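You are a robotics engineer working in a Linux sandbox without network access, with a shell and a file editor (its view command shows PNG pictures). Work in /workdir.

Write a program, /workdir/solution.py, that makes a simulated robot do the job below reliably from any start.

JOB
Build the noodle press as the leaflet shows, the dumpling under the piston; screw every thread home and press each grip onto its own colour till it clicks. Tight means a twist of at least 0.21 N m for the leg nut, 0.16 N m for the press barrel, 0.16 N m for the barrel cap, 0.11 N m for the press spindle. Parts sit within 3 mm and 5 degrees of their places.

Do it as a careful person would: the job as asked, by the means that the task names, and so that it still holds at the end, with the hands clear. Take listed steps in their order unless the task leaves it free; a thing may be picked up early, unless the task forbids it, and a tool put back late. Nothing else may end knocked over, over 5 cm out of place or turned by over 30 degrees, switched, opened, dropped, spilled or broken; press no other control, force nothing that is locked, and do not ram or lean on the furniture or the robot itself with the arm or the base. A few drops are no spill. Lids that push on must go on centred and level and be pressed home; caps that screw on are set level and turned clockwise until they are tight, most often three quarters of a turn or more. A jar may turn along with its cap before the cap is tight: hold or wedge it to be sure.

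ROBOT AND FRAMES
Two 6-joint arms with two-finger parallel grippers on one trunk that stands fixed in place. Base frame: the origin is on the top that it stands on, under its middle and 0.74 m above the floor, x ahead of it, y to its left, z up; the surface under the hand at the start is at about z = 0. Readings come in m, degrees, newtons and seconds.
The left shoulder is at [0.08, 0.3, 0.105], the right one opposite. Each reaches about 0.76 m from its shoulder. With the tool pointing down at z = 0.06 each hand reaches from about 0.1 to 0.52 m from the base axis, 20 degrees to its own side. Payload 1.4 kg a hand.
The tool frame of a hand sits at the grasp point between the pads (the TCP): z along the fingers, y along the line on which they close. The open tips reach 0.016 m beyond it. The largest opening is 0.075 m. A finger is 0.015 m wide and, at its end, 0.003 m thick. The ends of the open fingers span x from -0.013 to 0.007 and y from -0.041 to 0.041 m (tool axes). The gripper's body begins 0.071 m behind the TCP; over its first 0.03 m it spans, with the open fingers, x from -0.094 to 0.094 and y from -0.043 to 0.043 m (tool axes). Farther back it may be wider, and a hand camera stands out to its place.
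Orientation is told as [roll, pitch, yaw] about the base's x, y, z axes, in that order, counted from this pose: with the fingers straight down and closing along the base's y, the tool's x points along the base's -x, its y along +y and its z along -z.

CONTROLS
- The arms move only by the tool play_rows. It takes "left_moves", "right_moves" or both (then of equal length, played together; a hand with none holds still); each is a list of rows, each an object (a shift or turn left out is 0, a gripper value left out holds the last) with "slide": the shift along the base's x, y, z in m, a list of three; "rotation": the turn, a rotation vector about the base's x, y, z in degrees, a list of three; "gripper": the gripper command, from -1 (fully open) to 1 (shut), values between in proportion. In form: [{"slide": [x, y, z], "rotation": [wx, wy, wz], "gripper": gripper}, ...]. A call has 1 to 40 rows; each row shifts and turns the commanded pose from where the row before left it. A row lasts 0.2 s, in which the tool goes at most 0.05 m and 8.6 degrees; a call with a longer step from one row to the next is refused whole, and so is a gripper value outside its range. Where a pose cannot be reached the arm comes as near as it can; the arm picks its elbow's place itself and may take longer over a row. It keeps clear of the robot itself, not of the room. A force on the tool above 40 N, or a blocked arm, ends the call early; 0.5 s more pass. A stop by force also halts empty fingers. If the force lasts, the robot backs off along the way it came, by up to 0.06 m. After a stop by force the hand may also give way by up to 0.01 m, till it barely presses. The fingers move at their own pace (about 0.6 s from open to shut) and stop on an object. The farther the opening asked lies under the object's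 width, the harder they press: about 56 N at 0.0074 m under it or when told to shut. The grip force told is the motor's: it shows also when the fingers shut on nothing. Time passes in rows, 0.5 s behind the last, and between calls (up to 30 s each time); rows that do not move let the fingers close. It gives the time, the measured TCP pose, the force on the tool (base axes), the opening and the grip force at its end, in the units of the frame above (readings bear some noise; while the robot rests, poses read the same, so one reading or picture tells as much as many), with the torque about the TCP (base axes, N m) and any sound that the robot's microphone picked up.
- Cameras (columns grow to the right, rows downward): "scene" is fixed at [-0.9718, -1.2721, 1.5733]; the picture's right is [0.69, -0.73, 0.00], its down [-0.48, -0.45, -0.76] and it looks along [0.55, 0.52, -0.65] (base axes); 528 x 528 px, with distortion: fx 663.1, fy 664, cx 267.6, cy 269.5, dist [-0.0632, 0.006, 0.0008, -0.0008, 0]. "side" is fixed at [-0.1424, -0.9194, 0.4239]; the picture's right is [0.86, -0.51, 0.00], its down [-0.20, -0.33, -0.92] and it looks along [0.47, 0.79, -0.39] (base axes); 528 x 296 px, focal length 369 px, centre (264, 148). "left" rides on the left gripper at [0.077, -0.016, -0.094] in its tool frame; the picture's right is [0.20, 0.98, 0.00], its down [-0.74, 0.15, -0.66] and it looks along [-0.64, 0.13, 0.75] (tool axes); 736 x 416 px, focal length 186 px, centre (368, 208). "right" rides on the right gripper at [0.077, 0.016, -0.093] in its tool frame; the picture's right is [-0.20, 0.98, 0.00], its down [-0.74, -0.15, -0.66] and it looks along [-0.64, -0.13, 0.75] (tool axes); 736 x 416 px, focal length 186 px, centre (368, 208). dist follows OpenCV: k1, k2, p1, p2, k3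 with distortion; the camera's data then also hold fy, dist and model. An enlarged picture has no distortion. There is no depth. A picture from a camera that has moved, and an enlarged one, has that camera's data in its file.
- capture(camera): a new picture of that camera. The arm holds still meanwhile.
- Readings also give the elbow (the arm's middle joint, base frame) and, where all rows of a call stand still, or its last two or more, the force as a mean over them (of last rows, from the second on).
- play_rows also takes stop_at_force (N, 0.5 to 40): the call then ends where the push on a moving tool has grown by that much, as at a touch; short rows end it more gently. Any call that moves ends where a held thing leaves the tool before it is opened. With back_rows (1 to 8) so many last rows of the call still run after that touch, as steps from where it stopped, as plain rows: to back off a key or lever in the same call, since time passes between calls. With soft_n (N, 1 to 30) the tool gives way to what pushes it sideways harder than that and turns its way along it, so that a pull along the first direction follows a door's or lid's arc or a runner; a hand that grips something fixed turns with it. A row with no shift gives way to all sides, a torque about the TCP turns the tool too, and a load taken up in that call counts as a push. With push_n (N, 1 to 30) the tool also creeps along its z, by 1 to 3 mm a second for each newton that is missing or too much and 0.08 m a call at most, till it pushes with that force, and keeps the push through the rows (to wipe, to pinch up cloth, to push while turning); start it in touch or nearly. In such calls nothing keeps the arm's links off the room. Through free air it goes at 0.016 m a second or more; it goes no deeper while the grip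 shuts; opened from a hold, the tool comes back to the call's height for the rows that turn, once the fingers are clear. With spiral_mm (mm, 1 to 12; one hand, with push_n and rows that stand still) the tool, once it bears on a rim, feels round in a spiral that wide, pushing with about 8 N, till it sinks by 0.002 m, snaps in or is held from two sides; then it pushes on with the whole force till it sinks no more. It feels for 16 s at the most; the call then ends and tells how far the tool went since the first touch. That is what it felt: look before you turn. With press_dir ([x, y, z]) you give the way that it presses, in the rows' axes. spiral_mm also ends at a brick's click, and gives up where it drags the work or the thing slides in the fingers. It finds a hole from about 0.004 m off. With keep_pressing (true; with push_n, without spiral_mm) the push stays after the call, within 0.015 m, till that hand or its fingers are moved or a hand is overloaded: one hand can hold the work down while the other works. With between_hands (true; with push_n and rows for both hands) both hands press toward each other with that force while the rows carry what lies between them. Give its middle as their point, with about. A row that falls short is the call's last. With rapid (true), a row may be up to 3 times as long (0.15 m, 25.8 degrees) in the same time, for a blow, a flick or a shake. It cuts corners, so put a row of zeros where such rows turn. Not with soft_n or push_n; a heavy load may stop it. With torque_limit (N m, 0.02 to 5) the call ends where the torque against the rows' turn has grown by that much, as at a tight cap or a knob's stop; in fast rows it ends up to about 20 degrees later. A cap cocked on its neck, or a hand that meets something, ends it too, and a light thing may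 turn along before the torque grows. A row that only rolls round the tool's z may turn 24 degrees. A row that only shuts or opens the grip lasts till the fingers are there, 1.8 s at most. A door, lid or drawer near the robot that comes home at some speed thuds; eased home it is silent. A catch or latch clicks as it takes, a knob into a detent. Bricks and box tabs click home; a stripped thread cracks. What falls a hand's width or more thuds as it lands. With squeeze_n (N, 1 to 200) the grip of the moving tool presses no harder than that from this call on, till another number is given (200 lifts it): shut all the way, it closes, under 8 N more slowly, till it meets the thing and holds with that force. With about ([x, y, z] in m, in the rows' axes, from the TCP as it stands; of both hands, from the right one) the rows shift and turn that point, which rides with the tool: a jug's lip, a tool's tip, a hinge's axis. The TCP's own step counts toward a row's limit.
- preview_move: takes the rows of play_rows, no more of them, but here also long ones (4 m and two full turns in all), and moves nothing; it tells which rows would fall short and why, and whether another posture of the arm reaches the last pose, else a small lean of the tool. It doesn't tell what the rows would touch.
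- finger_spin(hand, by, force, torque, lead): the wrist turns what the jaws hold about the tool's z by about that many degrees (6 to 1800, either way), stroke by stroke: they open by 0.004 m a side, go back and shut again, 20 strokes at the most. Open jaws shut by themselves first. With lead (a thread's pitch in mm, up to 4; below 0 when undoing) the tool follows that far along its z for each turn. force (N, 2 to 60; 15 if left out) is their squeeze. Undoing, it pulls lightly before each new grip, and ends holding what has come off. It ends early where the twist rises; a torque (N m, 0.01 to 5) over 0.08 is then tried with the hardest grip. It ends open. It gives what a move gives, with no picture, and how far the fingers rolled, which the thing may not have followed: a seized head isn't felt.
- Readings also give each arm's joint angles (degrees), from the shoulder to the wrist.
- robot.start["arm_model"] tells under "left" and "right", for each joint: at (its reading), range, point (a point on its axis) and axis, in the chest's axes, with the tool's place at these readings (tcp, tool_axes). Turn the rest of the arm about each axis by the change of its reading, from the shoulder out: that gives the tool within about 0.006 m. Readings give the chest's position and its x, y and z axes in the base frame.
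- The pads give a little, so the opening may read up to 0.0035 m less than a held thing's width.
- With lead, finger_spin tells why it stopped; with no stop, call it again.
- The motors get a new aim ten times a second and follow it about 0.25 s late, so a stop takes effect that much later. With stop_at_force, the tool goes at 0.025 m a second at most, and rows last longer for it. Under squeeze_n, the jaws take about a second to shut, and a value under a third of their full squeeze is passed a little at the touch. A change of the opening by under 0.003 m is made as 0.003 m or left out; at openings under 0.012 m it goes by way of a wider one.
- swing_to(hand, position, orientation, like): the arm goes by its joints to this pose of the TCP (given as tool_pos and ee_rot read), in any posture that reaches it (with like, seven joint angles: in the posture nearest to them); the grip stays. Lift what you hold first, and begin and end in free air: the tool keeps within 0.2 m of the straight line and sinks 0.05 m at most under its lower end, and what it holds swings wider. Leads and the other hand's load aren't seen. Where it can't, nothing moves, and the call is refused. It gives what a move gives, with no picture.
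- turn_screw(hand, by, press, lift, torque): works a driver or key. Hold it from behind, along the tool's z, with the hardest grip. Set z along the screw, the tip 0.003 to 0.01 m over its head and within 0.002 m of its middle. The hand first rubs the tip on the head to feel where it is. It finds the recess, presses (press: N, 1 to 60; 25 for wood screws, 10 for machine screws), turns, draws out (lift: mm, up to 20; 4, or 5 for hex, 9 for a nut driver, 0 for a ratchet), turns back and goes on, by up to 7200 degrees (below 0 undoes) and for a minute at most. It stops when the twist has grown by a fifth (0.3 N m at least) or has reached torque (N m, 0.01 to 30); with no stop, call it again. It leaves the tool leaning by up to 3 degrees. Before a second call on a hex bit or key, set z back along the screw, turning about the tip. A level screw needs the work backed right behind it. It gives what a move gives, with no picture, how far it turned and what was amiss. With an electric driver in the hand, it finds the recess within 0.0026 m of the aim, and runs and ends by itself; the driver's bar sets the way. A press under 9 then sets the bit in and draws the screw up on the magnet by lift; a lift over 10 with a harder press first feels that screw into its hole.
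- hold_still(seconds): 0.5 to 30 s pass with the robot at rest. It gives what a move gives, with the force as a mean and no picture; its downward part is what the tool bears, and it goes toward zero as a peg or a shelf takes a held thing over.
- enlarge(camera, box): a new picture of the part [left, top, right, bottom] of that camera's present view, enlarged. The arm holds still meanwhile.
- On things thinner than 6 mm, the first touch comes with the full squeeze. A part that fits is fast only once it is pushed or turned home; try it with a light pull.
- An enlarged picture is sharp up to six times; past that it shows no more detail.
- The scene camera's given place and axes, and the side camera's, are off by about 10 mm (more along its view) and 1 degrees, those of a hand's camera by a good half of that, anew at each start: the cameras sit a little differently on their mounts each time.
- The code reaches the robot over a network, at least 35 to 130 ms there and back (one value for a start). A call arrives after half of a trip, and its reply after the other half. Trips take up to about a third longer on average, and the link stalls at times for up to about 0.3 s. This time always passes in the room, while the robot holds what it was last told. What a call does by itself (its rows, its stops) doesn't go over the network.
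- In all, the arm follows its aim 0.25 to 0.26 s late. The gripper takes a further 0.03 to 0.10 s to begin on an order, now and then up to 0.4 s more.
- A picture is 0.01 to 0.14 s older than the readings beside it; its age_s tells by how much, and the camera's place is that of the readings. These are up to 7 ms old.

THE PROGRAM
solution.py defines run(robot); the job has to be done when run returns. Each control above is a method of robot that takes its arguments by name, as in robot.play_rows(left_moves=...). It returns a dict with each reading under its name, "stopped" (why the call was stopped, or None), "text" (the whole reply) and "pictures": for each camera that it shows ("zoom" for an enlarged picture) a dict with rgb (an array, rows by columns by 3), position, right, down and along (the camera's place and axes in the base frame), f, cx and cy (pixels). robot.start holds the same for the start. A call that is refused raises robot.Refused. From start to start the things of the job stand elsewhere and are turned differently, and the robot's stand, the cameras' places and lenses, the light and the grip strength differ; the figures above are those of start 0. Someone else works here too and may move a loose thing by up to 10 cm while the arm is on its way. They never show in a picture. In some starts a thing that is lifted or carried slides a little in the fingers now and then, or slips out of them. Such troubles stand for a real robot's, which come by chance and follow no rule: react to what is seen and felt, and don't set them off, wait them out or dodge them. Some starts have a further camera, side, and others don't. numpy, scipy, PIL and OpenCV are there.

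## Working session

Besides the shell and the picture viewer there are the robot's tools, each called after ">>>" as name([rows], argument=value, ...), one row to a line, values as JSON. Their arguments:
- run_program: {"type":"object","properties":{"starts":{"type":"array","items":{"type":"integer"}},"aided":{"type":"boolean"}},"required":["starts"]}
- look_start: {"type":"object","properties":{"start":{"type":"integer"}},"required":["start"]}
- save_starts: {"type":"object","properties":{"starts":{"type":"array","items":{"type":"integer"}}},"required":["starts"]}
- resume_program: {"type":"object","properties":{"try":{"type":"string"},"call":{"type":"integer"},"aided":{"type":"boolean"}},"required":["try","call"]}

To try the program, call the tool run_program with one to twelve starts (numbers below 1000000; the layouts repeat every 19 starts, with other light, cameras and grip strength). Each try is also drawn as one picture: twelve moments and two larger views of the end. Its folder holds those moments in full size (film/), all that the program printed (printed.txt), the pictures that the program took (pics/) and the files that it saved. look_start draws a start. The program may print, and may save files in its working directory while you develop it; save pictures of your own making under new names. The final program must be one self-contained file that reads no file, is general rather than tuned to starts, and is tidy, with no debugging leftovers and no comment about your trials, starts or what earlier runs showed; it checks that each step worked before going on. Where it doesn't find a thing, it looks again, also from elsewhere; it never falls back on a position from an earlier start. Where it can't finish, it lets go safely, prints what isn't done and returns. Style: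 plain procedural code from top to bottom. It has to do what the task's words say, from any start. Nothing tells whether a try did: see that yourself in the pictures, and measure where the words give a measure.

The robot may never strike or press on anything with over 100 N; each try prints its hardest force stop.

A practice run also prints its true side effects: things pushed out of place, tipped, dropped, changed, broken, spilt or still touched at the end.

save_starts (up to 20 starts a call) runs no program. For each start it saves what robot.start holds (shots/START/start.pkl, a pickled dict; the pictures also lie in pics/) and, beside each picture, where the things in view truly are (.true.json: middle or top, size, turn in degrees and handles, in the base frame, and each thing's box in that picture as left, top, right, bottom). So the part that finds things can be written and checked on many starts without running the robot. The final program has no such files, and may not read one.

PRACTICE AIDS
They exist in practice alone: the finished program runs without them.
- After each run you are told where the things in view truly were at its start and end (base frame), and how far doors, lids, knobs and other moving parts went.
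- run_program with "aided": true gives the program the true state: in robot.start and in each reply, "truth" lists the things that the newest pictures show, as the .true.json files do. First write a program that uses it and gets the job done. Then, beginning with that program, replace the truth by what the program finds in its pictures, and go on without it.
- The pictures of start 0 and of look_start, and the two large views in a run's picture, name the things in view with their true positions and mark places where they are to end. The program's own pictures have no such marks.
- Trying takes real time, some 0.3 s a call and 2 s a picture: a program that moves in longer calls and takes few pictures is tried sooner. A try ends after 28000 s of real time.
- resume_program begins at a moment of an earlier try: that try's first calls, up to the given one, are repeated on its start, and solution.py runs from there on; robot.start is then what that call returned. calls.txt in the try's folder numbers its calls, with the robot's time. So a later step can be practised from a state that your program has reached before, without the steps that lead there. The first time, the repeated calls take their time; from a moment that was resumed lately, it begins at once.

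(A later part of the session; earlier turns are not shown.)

```bash
cd /workdir && wc -l src/*.py && cat dev/full.py && cat dev/traced.py
```

```text
   154 src/p1_arm.py
   238 src/p2_shapes.py
   179 src/p3_belief.py
   281 src/p4_sight.py
   296 src/p5_motion.py
   491 src/p6_finding.py
   482 src/p7_handling.py
   142 src/p8_fitting.py
   159 src/p9_screwing.py
   301 src/pa_job.py
  2723 total
import sys; sys.path.insert(0,'/workdir/dev')
from traced import *
import contextlib
def run(robot):
    eng.ATTEMPTS=6
    with open('trace.txt','w',buffering=1) as f, contextlib.redirect_stdout(f):
        guard(whole)(robot)
    L=open('trace.txt').read().split('\n')
    keep=[l[:130] for l in L if l and not l.startswith((' ','==','[')) or 'FAILED' in l or 'SLID' in l]
    print('\n'.join(keep[-25:]))
from harness import *
import builtins
def near_truth(name):
    if name not in parts: return []
    return [(t[0][:2],t[1],t[2],t[3][0]) for t in truth_of(kind_of(name).split()[0] if 'grip' in name else kind_of(name)) if length(t[0]-middle_of(name))<.035][:1]
def wrap(fn,before=None,after=None):
    f=getattr(eng,fn)
    def g(*a,**k):
        x=before(*a,**k) if before else None
        r=f(*a,**k)
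        if after: after(r,x,*a,**k)
        return r
    setattr(eng,fn,g)
def now(): return '[%d t%.0f]'%(H['n'],H['last']['t'])
def F(side): r=H['last']; return 'F%s T%.2f g%.1f'%(np.round(r[side+'_wrist_force']).astype(int),r[side+'_ft_torque'][2],r[side+'_finger_gap']/MM)
def rel(name,holder,seat): return mmdeg(miss_of(name,where(holder)@seat)).round(1)[:5] if name in parts else None
wrap('take',lambda name,plan: print(now(),'take',name,plan['side'],'cost %.2f placing %.2f tilt %.0f'%(plan['cost'],plan['placing'],lean(plan['grasp']@DOWNWARD)/DEG),where(name)[:3,3].round(3)))
wrap('set_down',lambda side,name,frames: print(now(),'set down',name))
wrap('look_at_fit',lambda side,name,holder,seat: rel(name,holder,seat),lambda r,x,side,name,holder,seat: print('  ',now(),'fit',x,rel(name,holder,seat),F(side),near_truth(name)))
wrap('enter',None,lambda r,x,side,name,holder,seat: print('  ',now(),'entered' if r else 'NOT ENTERED',rel(name,holder,seat),F(side)))
wrap('wind',None,lambda r,x,side,name,angle,pace,*a,**o: print('  ',now(),'wind %.0f/%.0f tilt %.0f z%.1f'%(r[0]/DEG,angle/DEG,lean(where(side)@DOWNWARD)/DEG,where(name)[2,3]/MM),F(side),near_truth(name)))
wrap('height_in_thread',None,lambda r,x,side,name,holder,seat: print('  ',now(),'height %.1f'%(r/MM)))
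wrap('find',lambda name,*a: print(now(),'find',name),lambda r,x,name,*a: print(now(),'found',name,where(name)[:3,3].round(3),'lean %.0f'%(lean(where(name))/DEG),near_truth(name)))
def _done(r,x,name,holder,height):
    print(now(),'DONE' if r else 'FAILED',name,near_truth(name)); checkpoint(name)
wrap('install',None,_done)
def do(*names):
    for step in STEPS:
        if step[0] in names: assert eng.install(*step)
wrap('lower',None,lambda r,x,side,name,frame: print('  ',now(),'lowered',mmdeg(miss_of(name,frame)).round(1)[:5],F(side),near_truth(name)))
def _stock(r,x):
    compare(H['truth']) if H['truth'] else None; checkpoint('stock')
wrap('take_stock',None,_stock)
_fl=eng.fit_loosely
def _loose(name,picture,dev,*a):
    r=_fl(name,picture,dev,*a)
    if r and abs(dev[0]-.0025)<1e-6: print('  ',now(),'way round',name,'%.2f'%r['match'])
    return r
eng.fit_loosely=_loose
_tk=eng.track
def _track(name,picture):
    v=belief['value'][name]; r=_tk(name,picture)
    if belief['parent'][name] in SIDES:
        d=twist_of(inverse(v)@belief['value'][name])
        if length(d[3:5])>5*DEG or length(d[:3])>4*MM: print('  ',now(),'SLID',name,'%.2f'%r,mmdeg(d).round(1))
    return r
eng.track=_track
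def whole(robot):
    H['last']=robot.start; H['truth']=robot.start.get('truth',[]); H['show']=1
    eng.run(robot)

wrap('look_from_elsewhere',None,lambda r,x,side,name: print('  ',now(),'looked from elsewhere',name,'%.2f'%r,near_truth(name)))

_lr=eng.likely_rests
def _likely(name,picture,spots):
    g=_lr(name,picture,spots)
    st=state(); st['belief']=belief|{'cover':belief['cover'].astype(np.float32)}; st['comb']=(name,spots,H['truth'])
    pickle.dump((st,{'rgb':cv2.imencode('.jpg',picture['rgb'],[cv2.IMWRITE_JPEG_QUALITY,97])[1],'f':picture['f'],'cx':picture['centre'][0]+.5,'cy':picture['centre'][1]+.5},picture['side']),open('c%04d.pkl'%H['n'],'wb'))
    if g[0][0]>.45: print('  ',now(),'comb',['%.2f'%a for a,b in g],g[0][1][:3,3].round(3))
    return g
eng.likely_rests=_likely
def all_truth(name): return [(t[0][:2],t[2],t[3][0]) for t in truth_of(kind_of(name).split()[0] if 'grip' in name else kind_of(name))]
wrap('comb',lambda name,*a: print('  ',now(),'combing; truth',all_truth(name)))
def stress(names,seed=0,sigma=.05):
    rng=np.random.default_rng(seed); left=set(names); _hover=eng.hover
    def hover(side,name,goals,rise,sweep=0.):
        if name in left and rise!=.02:
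            left.discard(name); way=reachable_goals(side,name,goals,rise,sweep)[0]
            for _ in range(20):
                if travel(side,joints_for(side,pose([*rng.normal(size=2)*sigma,rise+rng.uniform(.0,.03)])@tool_for(name,goals[way]))): break
            print(now(),'DROP',name,'at',where(name)[:3,3].round(3),'base',where('base')[:2,3].round(3))
            lose(name); set_gap(side,arms[side]['gap']+.01); raise Trouble('dropped')
        return _hover(side,name,goals,rise,sweep)
    eng.hover=hover

def yaws(): return [t['yaw'] for w in ('press spindle','barrel cap','press barrel','press base') for t in H['truth'] if t['name']==w]
wrap('tighten',lambda side,name,*a: print('  ',now(),'tighten',name,yaws()),lambda r,x,side,name,*a: print('  ',now(),'tightened',r,'twist %.2f'%twist_on(side,name),F(side),yaws()))
wrap('come_to_pinch',None,lambda r,x,name: print('  ',now(),'pinch',name,r[0],yaws(),near_truth(name)))
wrap('wind',None,lambda r,x,side,name,angle,*a,**o: print('  ',now(),'nip %.1f twist %.2f'%(r[0]/DEG,twist_on(side,name)),F(side),yaws()) if name=='spindle' and abs(angle)<4*DEG else 0)

def _print(*a,**k):
    e=sys.exc_info()[1]
    if e is not None and not isinstance(e,Trouble): traceback.print_exc(file=sys.stdout)
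    builtins.print(*a,**k)
eng.print=_print

def stress2(names,seed=0,low=.15,high=.9):
    rng=np.random.default_rng(seed); left=H['left']=set(names); _hover=eng.hover
    def hover(side,name,goals,rise,sweep=0.):
        if name in left and rise!=.02:
            left.discard(name); way=reachable_goals(side,name,goals,rise,sweep)[0]
            corners=next(ways_to(side,joints_for(side,raised(rise)@tool_for(name,goals[way]))))
            path=np.vstack([joint_line(a,b)[1:] for a,b in zip(corners,corners[1:])]); u=rng.uniform(low,high)
            path=path[:max(3,int(u*len(path)))]; rows=rows_through(tell_motors(side,path),.75)
            gap=arms[side]['gap']; rows[-1].update(grip_row(gap+.012)); rows+=[{'slide':[0,0,0]}]*2
            frame=where(name); attach(name,None); lr=rig['last rest'].get(name)
            for k in range(0,len(rows),40): eng.order('play_rows',**{side+'_moves':rows[k:k+40]})
            believe(name,where(side)@inverse(true_chain(side,corners[0])[6])@frame,FIXED); start_afresh(side)
            print(now(),'DROP',name,'u %.2f at'%u,where(name)[:3,3].round(3),'base',where('base')[:2,3].round(3))
            lose(name); rig['last rest'][name]=lr; set_gap(side,0); raise Trouble('dropped')
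        return _hover(side,name,goals,rise,sweep)
    eng.hover=hover
def skip_screwing(*kinds):
    f=eng.screw_home
    eng.screw_home=lambda side,name,holder,seat: eng.withdraw(side) if kind_of(name) in kinds else f(side,name,holder,seat)
wrap('plan_rescue',None,lambda r,x,name: print(now(),'RESCUE',name,r['side'],'%.1f'%r['cost']) or r.update(placing=0))
def go_on():
    f=eng.install
    eng.install=lambda name,holder,h: f(name,holder,h) or kind_of(name) in ('nut','die','dumpling','piston','dish')
def traced_run(robot):
    import contextlib
    with open('trace.txt','w',buffering=1) as f, contextlib.redirect_stdout(f):
        guard(whole)(robot)
    L=open('trace.txt').read().split('\n')
    keep=[l[:130] for l in L if l and not l.startswith((' ','==','[')) and 'dropped' not in l or 'FAILED' in l]
    print('\n'.join(keep[-25:]))
def _hf(side):
    z=[where(side)[2,3]]; f=eng.slide_to
    def s(*a,**k):
        r=f(*a,**k); z.append(where(side)[2,3]); return r
    eng.slide_to=s
    try: r=_holds(side)
    finally: eng.slide_to=f
    print('  ',now(),'pull',r,(np.diff(z)/MM).round(1),F(side),truth_of('press base')); return r
_holds=eng.holds_fast if hasattr(eng,'holds_fast') else None; eng.holds_fast=_hf
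```

```bash
cd /workdir && cat src/pa_job.py
```

```text
# ---------------------------------------------------------------- the job

STEPS = (  # the leaflet's order: each part, what it goes on, and its seat's height there in mm
    ("dish", "base", 14), ("leg 1", "base", 14), ("leg 2", "base", 14), ("leg 3", "base", 14), ("plate", "base", 84.4),
    ("nut 1", "leg 1", 80.4), ("nut 2", "leg 2", 80.4), ("nut 3", "leg 3", 80.4), ("die", "plate", 10),
    ("barrel", "plate", 10), ("dumpling", "barrel", 3), ("piston", "barrel", 39), ("cap", "barrel", 68),
    ("spindle", "cap", 6), ("red grip", "spindle", 61.3), ("green grip", "spindle", 61.3))
PINCH_GAP = 0.06
PINCHED = 0.0364
TOPPLING = 0.052  # the cap can't rest on its side: to be turned over it is let go aslant, this high over the table
HANDY = 1.7
ATTEMPTS = 12


def seats_of(name, height):
    """The poses in its holder's frame at which the part is in place."""
    if "grip" in name:
        return pose([PIN_X[name.split()[0]] * MM, 0, height * MM]) @ likenesses(name)
    if "leg" not in name:
        return raised(height * MM) @ likenesses("nut" if name in ("spindle", "dumpling") else name)
    sockets = spin(2, LEG_ANGLES) @ pose([0.08, 0, height * MM])
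    taken = [belief["value"][other][:2, 3] for other in rig["done"] if "leg" in other]
    return np.concatenate([socket @ likenesses(name) for socket in sockets
                           if all(length(socket[:2, 3] - place) > 0.03 for place in taken)])


def seat_under(name, holder, seats):
    """The seat on which the part sits, or in whose thread; None if it is elsewhere."""
    offsets = inverse(where(holder) @ seats) @ where(name)
    best = np.argmin(length(offsets[:, :3, 3]) + 0.01 * np.abs(heading(offsets)))
    centred = length(offsets[best, :2, 3]) < (4 if name in ("dish", "dumpling") else 2.5) * MM
    highest = ENTRIES[kind_of(name)][0] + (2.5 if name == "spindle" else 0.5) if kind_of(name) in THREADS else 10 if "grip" in name else 2.5
    entered = offsets[best, 2, 3] < highest * MM
    return seats[best] if centred and entered and lean(offsets[best]) < 5 * DEG else None


def goals_of(name, holder, seats):
    """Where the hand has to take the part, from how far above it comes, and how far it then has to turn it."""
    mouth, release = ENTRIES[kind_of(name)][:2]
    sweep = {"nut": 30, "barrel": 60, "cap": 60, "spindle": 30}.get(kind_of(name), 0) * DEG
    return where(holder) @ seats @ raised(release * MM), (mouth - release + 12) * MM, sweep


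def plan_from(name, frame, goals):
    """The plan to take the part to the goals, if it lay at this pose."""
    value, parent = belief["value"][name], belief["parent"][name]
    belief["value"][name], belief["parent"][name] = frame, None
    plan = plan_move(name, *goals)
    belief["value"][name], belief["parent"][name] = value, parent
    return plan


def handy_rests(name, goals, limit):
    """Poses on the table, each with those that look the same, from which the part can be taken handily to the goals."""
    places = free_places(name, [nearest_arm(middle_of(name)), nearest_arm(where("base")[:3, 3])])
    fallen = lean(where(name) @ likenesses(name)).min() > 25 * DEG
    tips = [tip for tip in TIPS[kind_of(name)] if tip == 0 or fallen and tip * DEG < max(100 * DEG, lean(where(name)) + 0.3)]
    tips = tips or TIPS[kind_of(name)]
    for number, place in enumerate(places[:80:2]):
        rests = [frame for tip, frame in resting_poses(name, True) if tip == tips[number % len(tips)]]
        rest = rests[chance.integers(len(rests))]
        onward = plan_from(name, pose(place) @ rest, goals)
        if onward and onward["placing"] < min(limit, HANDY + 0.1 * number) and onward["cost"] < 2 * HANDY + 0.1 * number:
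            leans = (0, -9, 9) if lean(rest) > 45 * DEG and name != "spindle" else (0,)
            frames = [pose(place) @ on_table(name, pose(axes=rest[:3, :3]) @ spin(0, one * DEG)) for one in leans]
            if name == "cap" and lean(where(name)) > 120 * DEG > lean(rest):
                frames = pose(place + TOPPLING * UP) @ spin(2, np.arange(0, 360, 30) * DEG) @ on_table(name, spin(0, 57 * DEG))
            yield np.concatenate([frame @ likenesses(name) for frame in frames])


def plan_shift(name, goals, limit, depth=2):
    """A plan, with its poses, to set the part down where it can be taken on to the goals, if need be by more shifts."""
    plans, beyond_reach = [], []
    for _, frames in zip(range(10), handy_rests(name, goals, limit)):
        plan = plan_move(name, frames, 0.02)
        if plan and plan["cost"] < 2 * HANDY:
            return plan, frames
        plans += [(plan, frames)] if plan else []
        beyond_reach.append(frames)
    if depth and beyond_reach and not plans:
        return plan_shift(name, (np.concatenate(beyond_reach[:3]), 0.02), np.inf, depth - 1)
    return min(plans, key=lambda one: one[0]["cost"], default=(None, None))


def bring(name, holder, seats):
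    """Gets the part into a hand and over one of its seats; tells the arm and that seat."""
    plan = plan_move(name, *goals_of(name, holder, seats))
    for shifts in range(4):
        if plan and plan["cost"] + plan["placing"] < (3 + shifts) * HANDY and plan["placing"] < (1 + shifts / 2) * HANDY:
            break
        shift, frames = plan_shift(name, goals_of(name, holder, seats), plan["placing"] - 0.7 if plan else np.inf)
        if shift:
            take(name, shift)
            set_down(shift["side"], name, frames)
        elif plan:
            break
        elif look_from_elsewhere(nearest_arm(middle_of(name)), name) < SEEN:
            lose(name)
            raise Trouble("it is no longer where it was")
        else:
            rescue = plan_rescue(name)
            take(name, rescue)
            put_aside(rescue["side"], name)
        plan = plan_move(name, *goals_of(name, holder, seats))
    if plan is None:
        raise Trouble("no grasp was found")
    take(name, plan)
    if name == "dumpling" and lean(belief["value"][name]) < np.pi / 2:
        turn_round(name)
    for _ in range(3):
        in_hand = belief["value"][name]
        seat = seats[hover(plan["side"], name, *goals_of(name, holder, seats))]
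        look_at_fit(plan["side"], name, holder, seat)
        if length(twist_of(inverse(in_hand) @ belief["value"][name])[3:]) < 8 * DEG:
            break
    return plan["side"], seat


def come_to_pinch(name):
    """Brings a level hand before a grip, to have one finger over it and the other under the bar; tells the arm and grasp."""
    ways = spin(2, np.arange(0, 360, 7.5) * DEG)[:, None] @ spin(0, np.array([90, -90]) * DEG)
    grasps = (raised(10 * MM) @ ways @ pose(-PAD / 2)).reshape(-1, 4, 4)
    paths = pick_poses(name, where(name) @ grasps)[:3]
    costs = np.array([path_cost(side, paths) + crowding(side, paths, PINCH_GAP) for side in SIDES])
    costs += rig["unrest"] * chance.random(costs.shape)
    for arm, way in zip(*np.unravel_index(np.argsort(costs, axis=None)[:20], costs.shape)):
        side = SIDES[arm]
        if costs[arm, way] < np.inf and permitted(side, paths[::-1, way], PINCH_GAP):
            park(OTHER[side])
            set_gap(side, PINCH_GAP, squeeze_n=200)
            if travel(side, joints_for(side, paths[2, way])):
                return side, grasps[way]
    raise Trouble("the hand can't get at it")


def press_home(name):
    """Squeezes a grip down its pin till it clicks, and with that hold makes sure that the spindle is still tight."""
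    side, grasp = come_to_pinch(name)
    grips = [other for other in parts if belief["parent"][other] == "spindle"]
    for back in (0.03, 0.0):
        if max(inspect(side, "spindle", *grips)) < SEEN:
            confirm(side, name)
            raise Trouble("it does not show well")
        slide_to(side, drawn_back(where(name) @ grasp, back), 0.3)
        settle(side, drawn_back(where(name) @ grasp, back), 1 * MM + back / 30)
    set_gap(side, 0)
    if abs(arms[side]["gap"] - PINCHED) < 3 * MM:
        tighten(side, "spindle", 8 * NIP, 0.33)
    set_gap(side, PINCH_GAP)
    doubt(name, spread(0.1, 3, 0.5, 0))
    draw_back(side)
    confirm(side, name)
    if not rig["clicked"]:
        raise Trouble("it did not click")


def put_in(name, holder, seats):
    """Takes the part as far into its place as the hand can, and lets go; tells the arm."""
    rig["clicked"] = False
    side, seat = bring(name, holder, seats)
    if "grip" in name and wrong_way_round(side, holder):
        raise Trouble("the pins stand the other way round")
    if not enter(side, name, holder, seat):
        raise Trouble("it did not go in")
    if name == "dumpling":
        settle(side, tool_for(name, where(holder) @ seat @ raised(ENTRIES[name][1] * MM)))
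    let_go(side, name, holder)
    doubt("base", spread(0.4, 0, 0, 0.2))
    fall = miss_of(name, where(holder) @ seat)[2] / MM - ENTRIES[kind_of(name)][1]
    doubt(name, spread(3, max(1.5, 0.7 * fall), 2, 2))
    note_coaxial(name, holder, seat)
    if name == "dumpling":
        believe(name, seat, spread(2, 0.5, 0.5, 1), holder)
    if kind_of(name) not in THREADS:
        draw_back(side)
    confirm(side, name)
    return side


def keep_off(name, holder, seats):
    """While a part is missing, keeps the hands high over the table and away from where it may stand on the press."""
    model, missing = SHAPES[kind_of(name)], name not in parts
    middles = apply(where(holder) @ seats @ raised(ENTRIES[kind_of(name)][1] * MM), model["middle"])
    rig["unseen"] = [np.r_[middle, model["radius"]] for middle in np.unique(middles.round(2), axis=0) if missing]
    rig["floor"] = 0.1 * missing


def find_press():
    """Looks where the press stands, which a hand may have dragged; what is built is still where it was put."""
    for name, seated in rig["done"].items():
        turned_on = spin(2, heading(inverse(seated) @ belief["value"][name]))
        add_part(name, seated @ turned_on, spread(0.4, 0.4, 0.4, 2), belief["parent"][name])
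    for slack in (1.5, 8, 20):
        doubt("base", spread(slack, 0, 0, 0.7 * slack))
        if look_from_elsewhere(nearest_arm(middle_of("base")), "base") > 0.65:
            return


def find(name, holder, seats):
    """Looks for a part that is not where it was: where it may have dropped back or in, then all over the table."""
    last = rig["last seen"].get(name, where("base"))[:3, 3]
    seat = seats[np.argmin(length((where(holder) @ seats)[:, :3, 3] - last))]
    guesses = [(holder, seat @ raised(ENTRIES[kind_of(name)][1] * MM * (kind_of(name) in THREADS)))]
    for parent, frame in guesses + [rig["last rest"][name]] if name in rig["last rest"] else ():
        if name not in parts and length(((where(parent) @ frame)[:3, 3] - last)[:2]) < 0.04:
            add_part(name, frame, spread(2, 1, 1.5, 3), parent)
            if look_from_elsewhere(nearest_arm(last), name) < SEEN + 0.15:
                del parts[name]
    if name in parts:
        return
    reach, views = 0.1 + 0.12 * rig["unrest"], round(2 + 5 * rig["unrest"])
    if not explore([name], last * [1, 1, 0], reach, views, fallen=True) and not comb(name, last * [1, 1, 0], 3):
        raise Trouble("it was not found")
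    side = fresh_view(nearest_arm(middle_of(name)), name)
    match = inspect(side, name)[0] if side else 1.0
    if (inspect(side, name)[0] if side and wrong_way_round(side, name) else match) < SEEN + 0.1:
        del parts[name]
        raise Trouble("what was taken for it is something else")


def recover():
    """Frees both hands after a step that went wrong."""
    for side in SIDES:
        withdraw(side)
        for name in held_by(side):
            put_aside(side, name)


def install(name, holder, height):
    """Does one step of the leaflet, trying again after any trouble; tells whether it is done."""
    for attempt in range(ATTEMPTS):
        rig["unrest"] = 0.4 * attempt
        try:
            if attempt:
                recover()
            if "base" not in parts:
                rig["floor"] = 0.1
                find_base()
            seats, side = seats_of(name, height), nearest_arm(middle_of("base"))
            keep_off(name, holder, seats)
            if attempt:
                find_press()
            if name not in parts:
                find(name, holder, seats)
            elif attempt and belief["parent"][name] == holder:
                doubt(name, spread(1, 1, 1, 2))
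                look_from_elsewhere(side, name)
            keep_off(name, holder, seats)
            if seat_under(name, holder, seats) is None:
                side = put_in(name, holder, seats)
            seat = seat_under(name, holder, seats)
            if seat is None:
                raise Trouble("it does not sit in its place")
            attach(name, holder)
            if kind_of(name) in THREADS:
                screw_home(side, name, holder, seat)
            if "grip" in name:
                press_home(name)
            rig["done"][name] = belief["value"][name]
            return True
        except Exception as trouble:
            print(f"{name}: {trouble}")
    return False


def leave():
    """Sets down what is still held and takes both hands away from the press."""
    for _ in range(3):
        try:
            recover()
            if all([park(side) for side in SIDES]):
                return
        except Exception as trouble:
            print(f"leaving: {trouble}")


def get_ready():
    """Takes stock, anew after any trouble; tells whether that worked."""
    for attempt in range(6):
        try:
            if attempt:
                recover()
            else:
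                lift_hands()
            take_stock()
            return True
        except Exception as trouble:
            print(f"looking round: {trouble}")
    return False


def run(robot):
    wake(robot)
    for step in STEPS if get_ready() else ():
        if not install(*step) and "grip" not in step[0]:
            break
    leave()
    missing = [name for name, _, _ in STEPS if name not in rig["done"]]
    print("Not done: " + ", ".join(missing) if missing else "The press is built.")
```

```bash
cd /workdir && cat src/p9_screwing.py
```

```text
# ---------------------------------------------------------------- screwing

THREADS = {  # the pitch in mm, and the grasps for turning
    "nut": (1.25, [((0, 0), (12,), 27, (0,), 0, 0)]),
    "barrel": (2, [((0, 0), (36,), 55, (0,), 0, 0)]),
    "cap": (2, [((0, 0), (3,), 62, (0,), 0, 0)]),
    "spindle": (4, [((x, 0), (55.5,), 16.5, (0, 180), tilt, abs(tilt) / 45 + abs(x) / 40)
                    for x in (0, -17, 17) for tilt in (-42, -32, -22, -12, 0, 12, 22, 32, 42)]),
}
TIGHT = 0.5  # N m: more than any of the threads needs, by more than the joints' friction adds to the reading
STROKE_STEP = 5 * DEG
NIP = 3 * DEG


def pitch_of(name):
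    """How far the part sinks as it is turned by one radian."""
    return THREADS[kind_of(name)][0] * MM / (2 * np.pi)


def sweeps_of(free):
    """How far clockwise a stroke can go from each step of a full turn, given at which steps the hand is free."""
    sweeps, count = np.zeros(free.shape), free.shape[-1]
    for index in range(2 * count - 1, -1, -1):
        sweeps[..., index % count] = free[..., index % count] * (sweeps[..., (index + 1) % count] + STROKE_STEP)
    return sweeps - STROKE_STEP


def joints_round(side, name, grasps):
    return joints_for(side, where(name) @ spin(2, -np.arange(0, 2 * np.pi, STROKE_STEP)) @ grasps[..., None, :, :])


def free_sweeps(side, name, grasp, gap):
    joints = joints_round(side, name, grasp)
    return sweeps_of((joint_room(joints) > 4 * DEG) & (clearance(side, joints, gap, skip=[name, OTHER[side]]) > 0))


def plan_stroke(side, name):
    """The grasp, in the part's frame, from which the hand can turn the part farthest."""
    grasps, widths, dislikes = grasps_of(THREADS[kind_of(name)][1])
    starts = slice(1 if parts[name]["repeats"] else None)
    if name == "spindle":
        balls = moved_balls(grasps, np.vstack([hand_balls(widths[0] + more) for more in (5 * MM, OPENING)]))
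        rooms = distance_to(parts[name], balls[..., :3].reshape(-1, 3)).reshape(len(grasps), -1) - balls[..., 3]
        dislikes = dislikes + 9 * (rooms.min(axis=1) < 0.4 * MM)
    bounds = sweeps_of(joint_room(joints_round(side, name, grasps)) > 4 * DEG)[:, starts].max(axis=1) - 0.3 * dislikes
    best = {"worth": -np.inf}
    for number in np.argsort(-bounds)[:12]:
        if bounds[number] > best["worth"]:
            sweeps = free_sweeps(side, name, grasps[number], open_gap(widths[number]))[starts]
            plan = {"grasp": spin(2, -sweeps.argmax() * STROKE_STEP) @ grasps[number], "width": widths[number],
                    "sweep": sweeps.max(), "worth": sweeps.max() - 0.3 * dislikes[number]}
            best = max(best, plan, key=lambda one: one["worth"])
    return best


def wind(side, name, angle, pace, lead=0.0, **options):
    """Turns the part on clockwise, the motors being ahead by the lead; tells how far it went and what stopped it."""
    frame, tool, joints = where(name), where(side), arms[side]["joints"]
    angles = lead + np.linspace(0, angle, 3 + int(abs(angle) / STROKE_STEP))[1:]
    tools = frame @ raised(-angles * pitch_of(name)) @ spin(2, -angles) @ inverse(frame) @ tool
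    stopped = play(side, joints_for(side, tools), pace, touch=True, **options)
    if arms[side]["gap"] < 10 * MM:
        lose(name)
        raise Trouble("the fingers did not close on it")
    rough = (joints - arms[side]["joints"])[[0, 5]].sum()
    done = rough - heading(spin(2, rough) @ where(side) @ inverse(tool))
    if belief["parent"][name] != side:
        belief["value"][name] = belief["value"][name] @ raised(-done * pitch_of(name)) @ spin(2, -done)
        doubt(name, spread(0.05, 0.3, 0.1, 4))
    return done, stopped


def swing_back(side, name, plan):
    """Opens the hand and takes it to the stroke's start: round the part if that way is free."""
    here, gap, start = inverse(where(name)) @ where(side), open_gap(plan["width"]), where(name) @ plan["grasp"]
    angle = heading(plan["grasp"] @ inverse(here)) % (2 * np.pi)
    angle -= 2 * np.pi * (angle > 300 * DEG)
    shares = np.linspace(0, 1, 3 + int(abs(angle) / STROKE_STEP))[1:]
    joints = joints_for(side, where(name) @ spin(2, shares * angle) @ between(here, spin(2, -angle) @ plan["grasp"], shares))
    smooth = np.abs(np.diff(joints, axis=0)).max() < 25 * DEG
    if smooth and length(apply(here, PAD) - apply(plan["grasp"], PAD)) < 0.03 and clearance(side, joints, gap)[len(joints) // 8:].min() > -0.5 * MM:
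        tilting = abs(lean(here) - lean(plan["grasp"])) > 10 * DEG
        stopped = play(side, joints, 0.8 if tilting else 2.4, gap=gap, squeeze_n=200)
    else:
        set_gap(side, max(gap, arms[side]["gap"]), squeeze_n=200)
        get_clear(side)
        set_gap(side, gap)
        stopped = not come_to(side, start)
    miss = miss_of(side, start)
    if not stopped and (abs(miss[2]) > 1.5 * MM or length(miss[:2]) > 3 * MM):
        settle(side, start, 1.5 * MM)
    if stopped or length(miss_of(side, start)[:3]) > 7 * MM:
        raise Trouble("the hand could not get round it")


def twist_on(side, name):
    """The torque with which the hand turns the part clockwise about its own axis."""
    return (arms[side]["torque"] + np.cross((where(side) - where(name))[:3, 3], arms[side]["force"]))[2]


def tighten(side, name, sweep, twist=TIGHT):
    """Turns the seated part on in small steps, with the hardest grip; tells whether the twist was reached."""
    set_gap(side, 0, squeeze_n=200)
    lead = 0.0
    for _ in range(min(round(sweep / NIP), 20)):
        done, stopped = wind(side, name, NIP, 0.3, lead)
        lead += NIP - done
        if stopped or twist_on(side, name) > twist:
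            return not stopped
    return False


def note_coaxial(name, holder, seat):
    """Takes in that the part is on its seat's axis, at whatever height and turn."""
    here = inverse(where(holder) @ seat) @ where(name)
    constrain(name, holder, seat @ raised(here[2, 3]) @ spin(2, heading(here)), spread(0.3, 100, 0.5, 100))


def height_in_thread(side, name, holder, seat):
    """Looks at the part and tells how far it is above its seat."""
    confirm(side, name)
    miss = miss_of(name, where(holder) @ seat)
    if length(miss[:2]) > 2.5 * MM or lean(inverse(where(holder) @ seat) @ where(name)) > 4 * DEG:
        raise Trouble("it does not sit in its thread")
    note_coaxial(name, holder, seat)
    return miss[2]


def screw_home(side, name, holder, seat):
    """Turns a part that sits in its thread, stroke by stroke, till it is seated and tight."""
    if plan_stroke(OTHER[side], name)["worth"] > 1.3 * max(plan_stroke(side, name)["worth"], 0) + 15 * DEG:
        withdraw(side)
        side = OTHER[side]
    park(OTHER[side])
    travel_left = ENTRIES[kind_of(name)][1] * MM / pitch_of(name) + 4 * np.pi
    stopped = None
    for stroke in range(60):
        if stroke % 2 == 0 or stopped or name == "spindle":
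            height = height_in_thread(side, name, holder, seat)
        plan = plan_stroke(side, name)
        if plan["worth"] < 5 * DEG or travel_left < 0:
            break
        swing_back(side, name, plan)
        if stopped and height < 2.5 * MM:
            if tighten(side, name, plan["sweep"]):
                withdraw(side)
                return
            stopped, travel_left = None, travel_left - np.pi
            continue
        squeeze = np.clip(0.54 / plan["width"], 9, 20)
        gently = name == "spindle" and height < plan["sweep"] * pitch_of(name) + 0.9 * MM
        done, stopped = wind(side, name, plan["sweep"], 0.6 if gently else 2.4, gap=0, squeeze_n=squeeze, torque_limit=0.13)
        travel_left -= max(done, np.pi / 3)
        if stopped:
            doubt("base", spread(2, 0, 0, 2) * (name == "spindle"))
            set_gap(side, open_gap(plan["width"]), squeeze_n=200)
    raise Trouble("it did not come tight")
```

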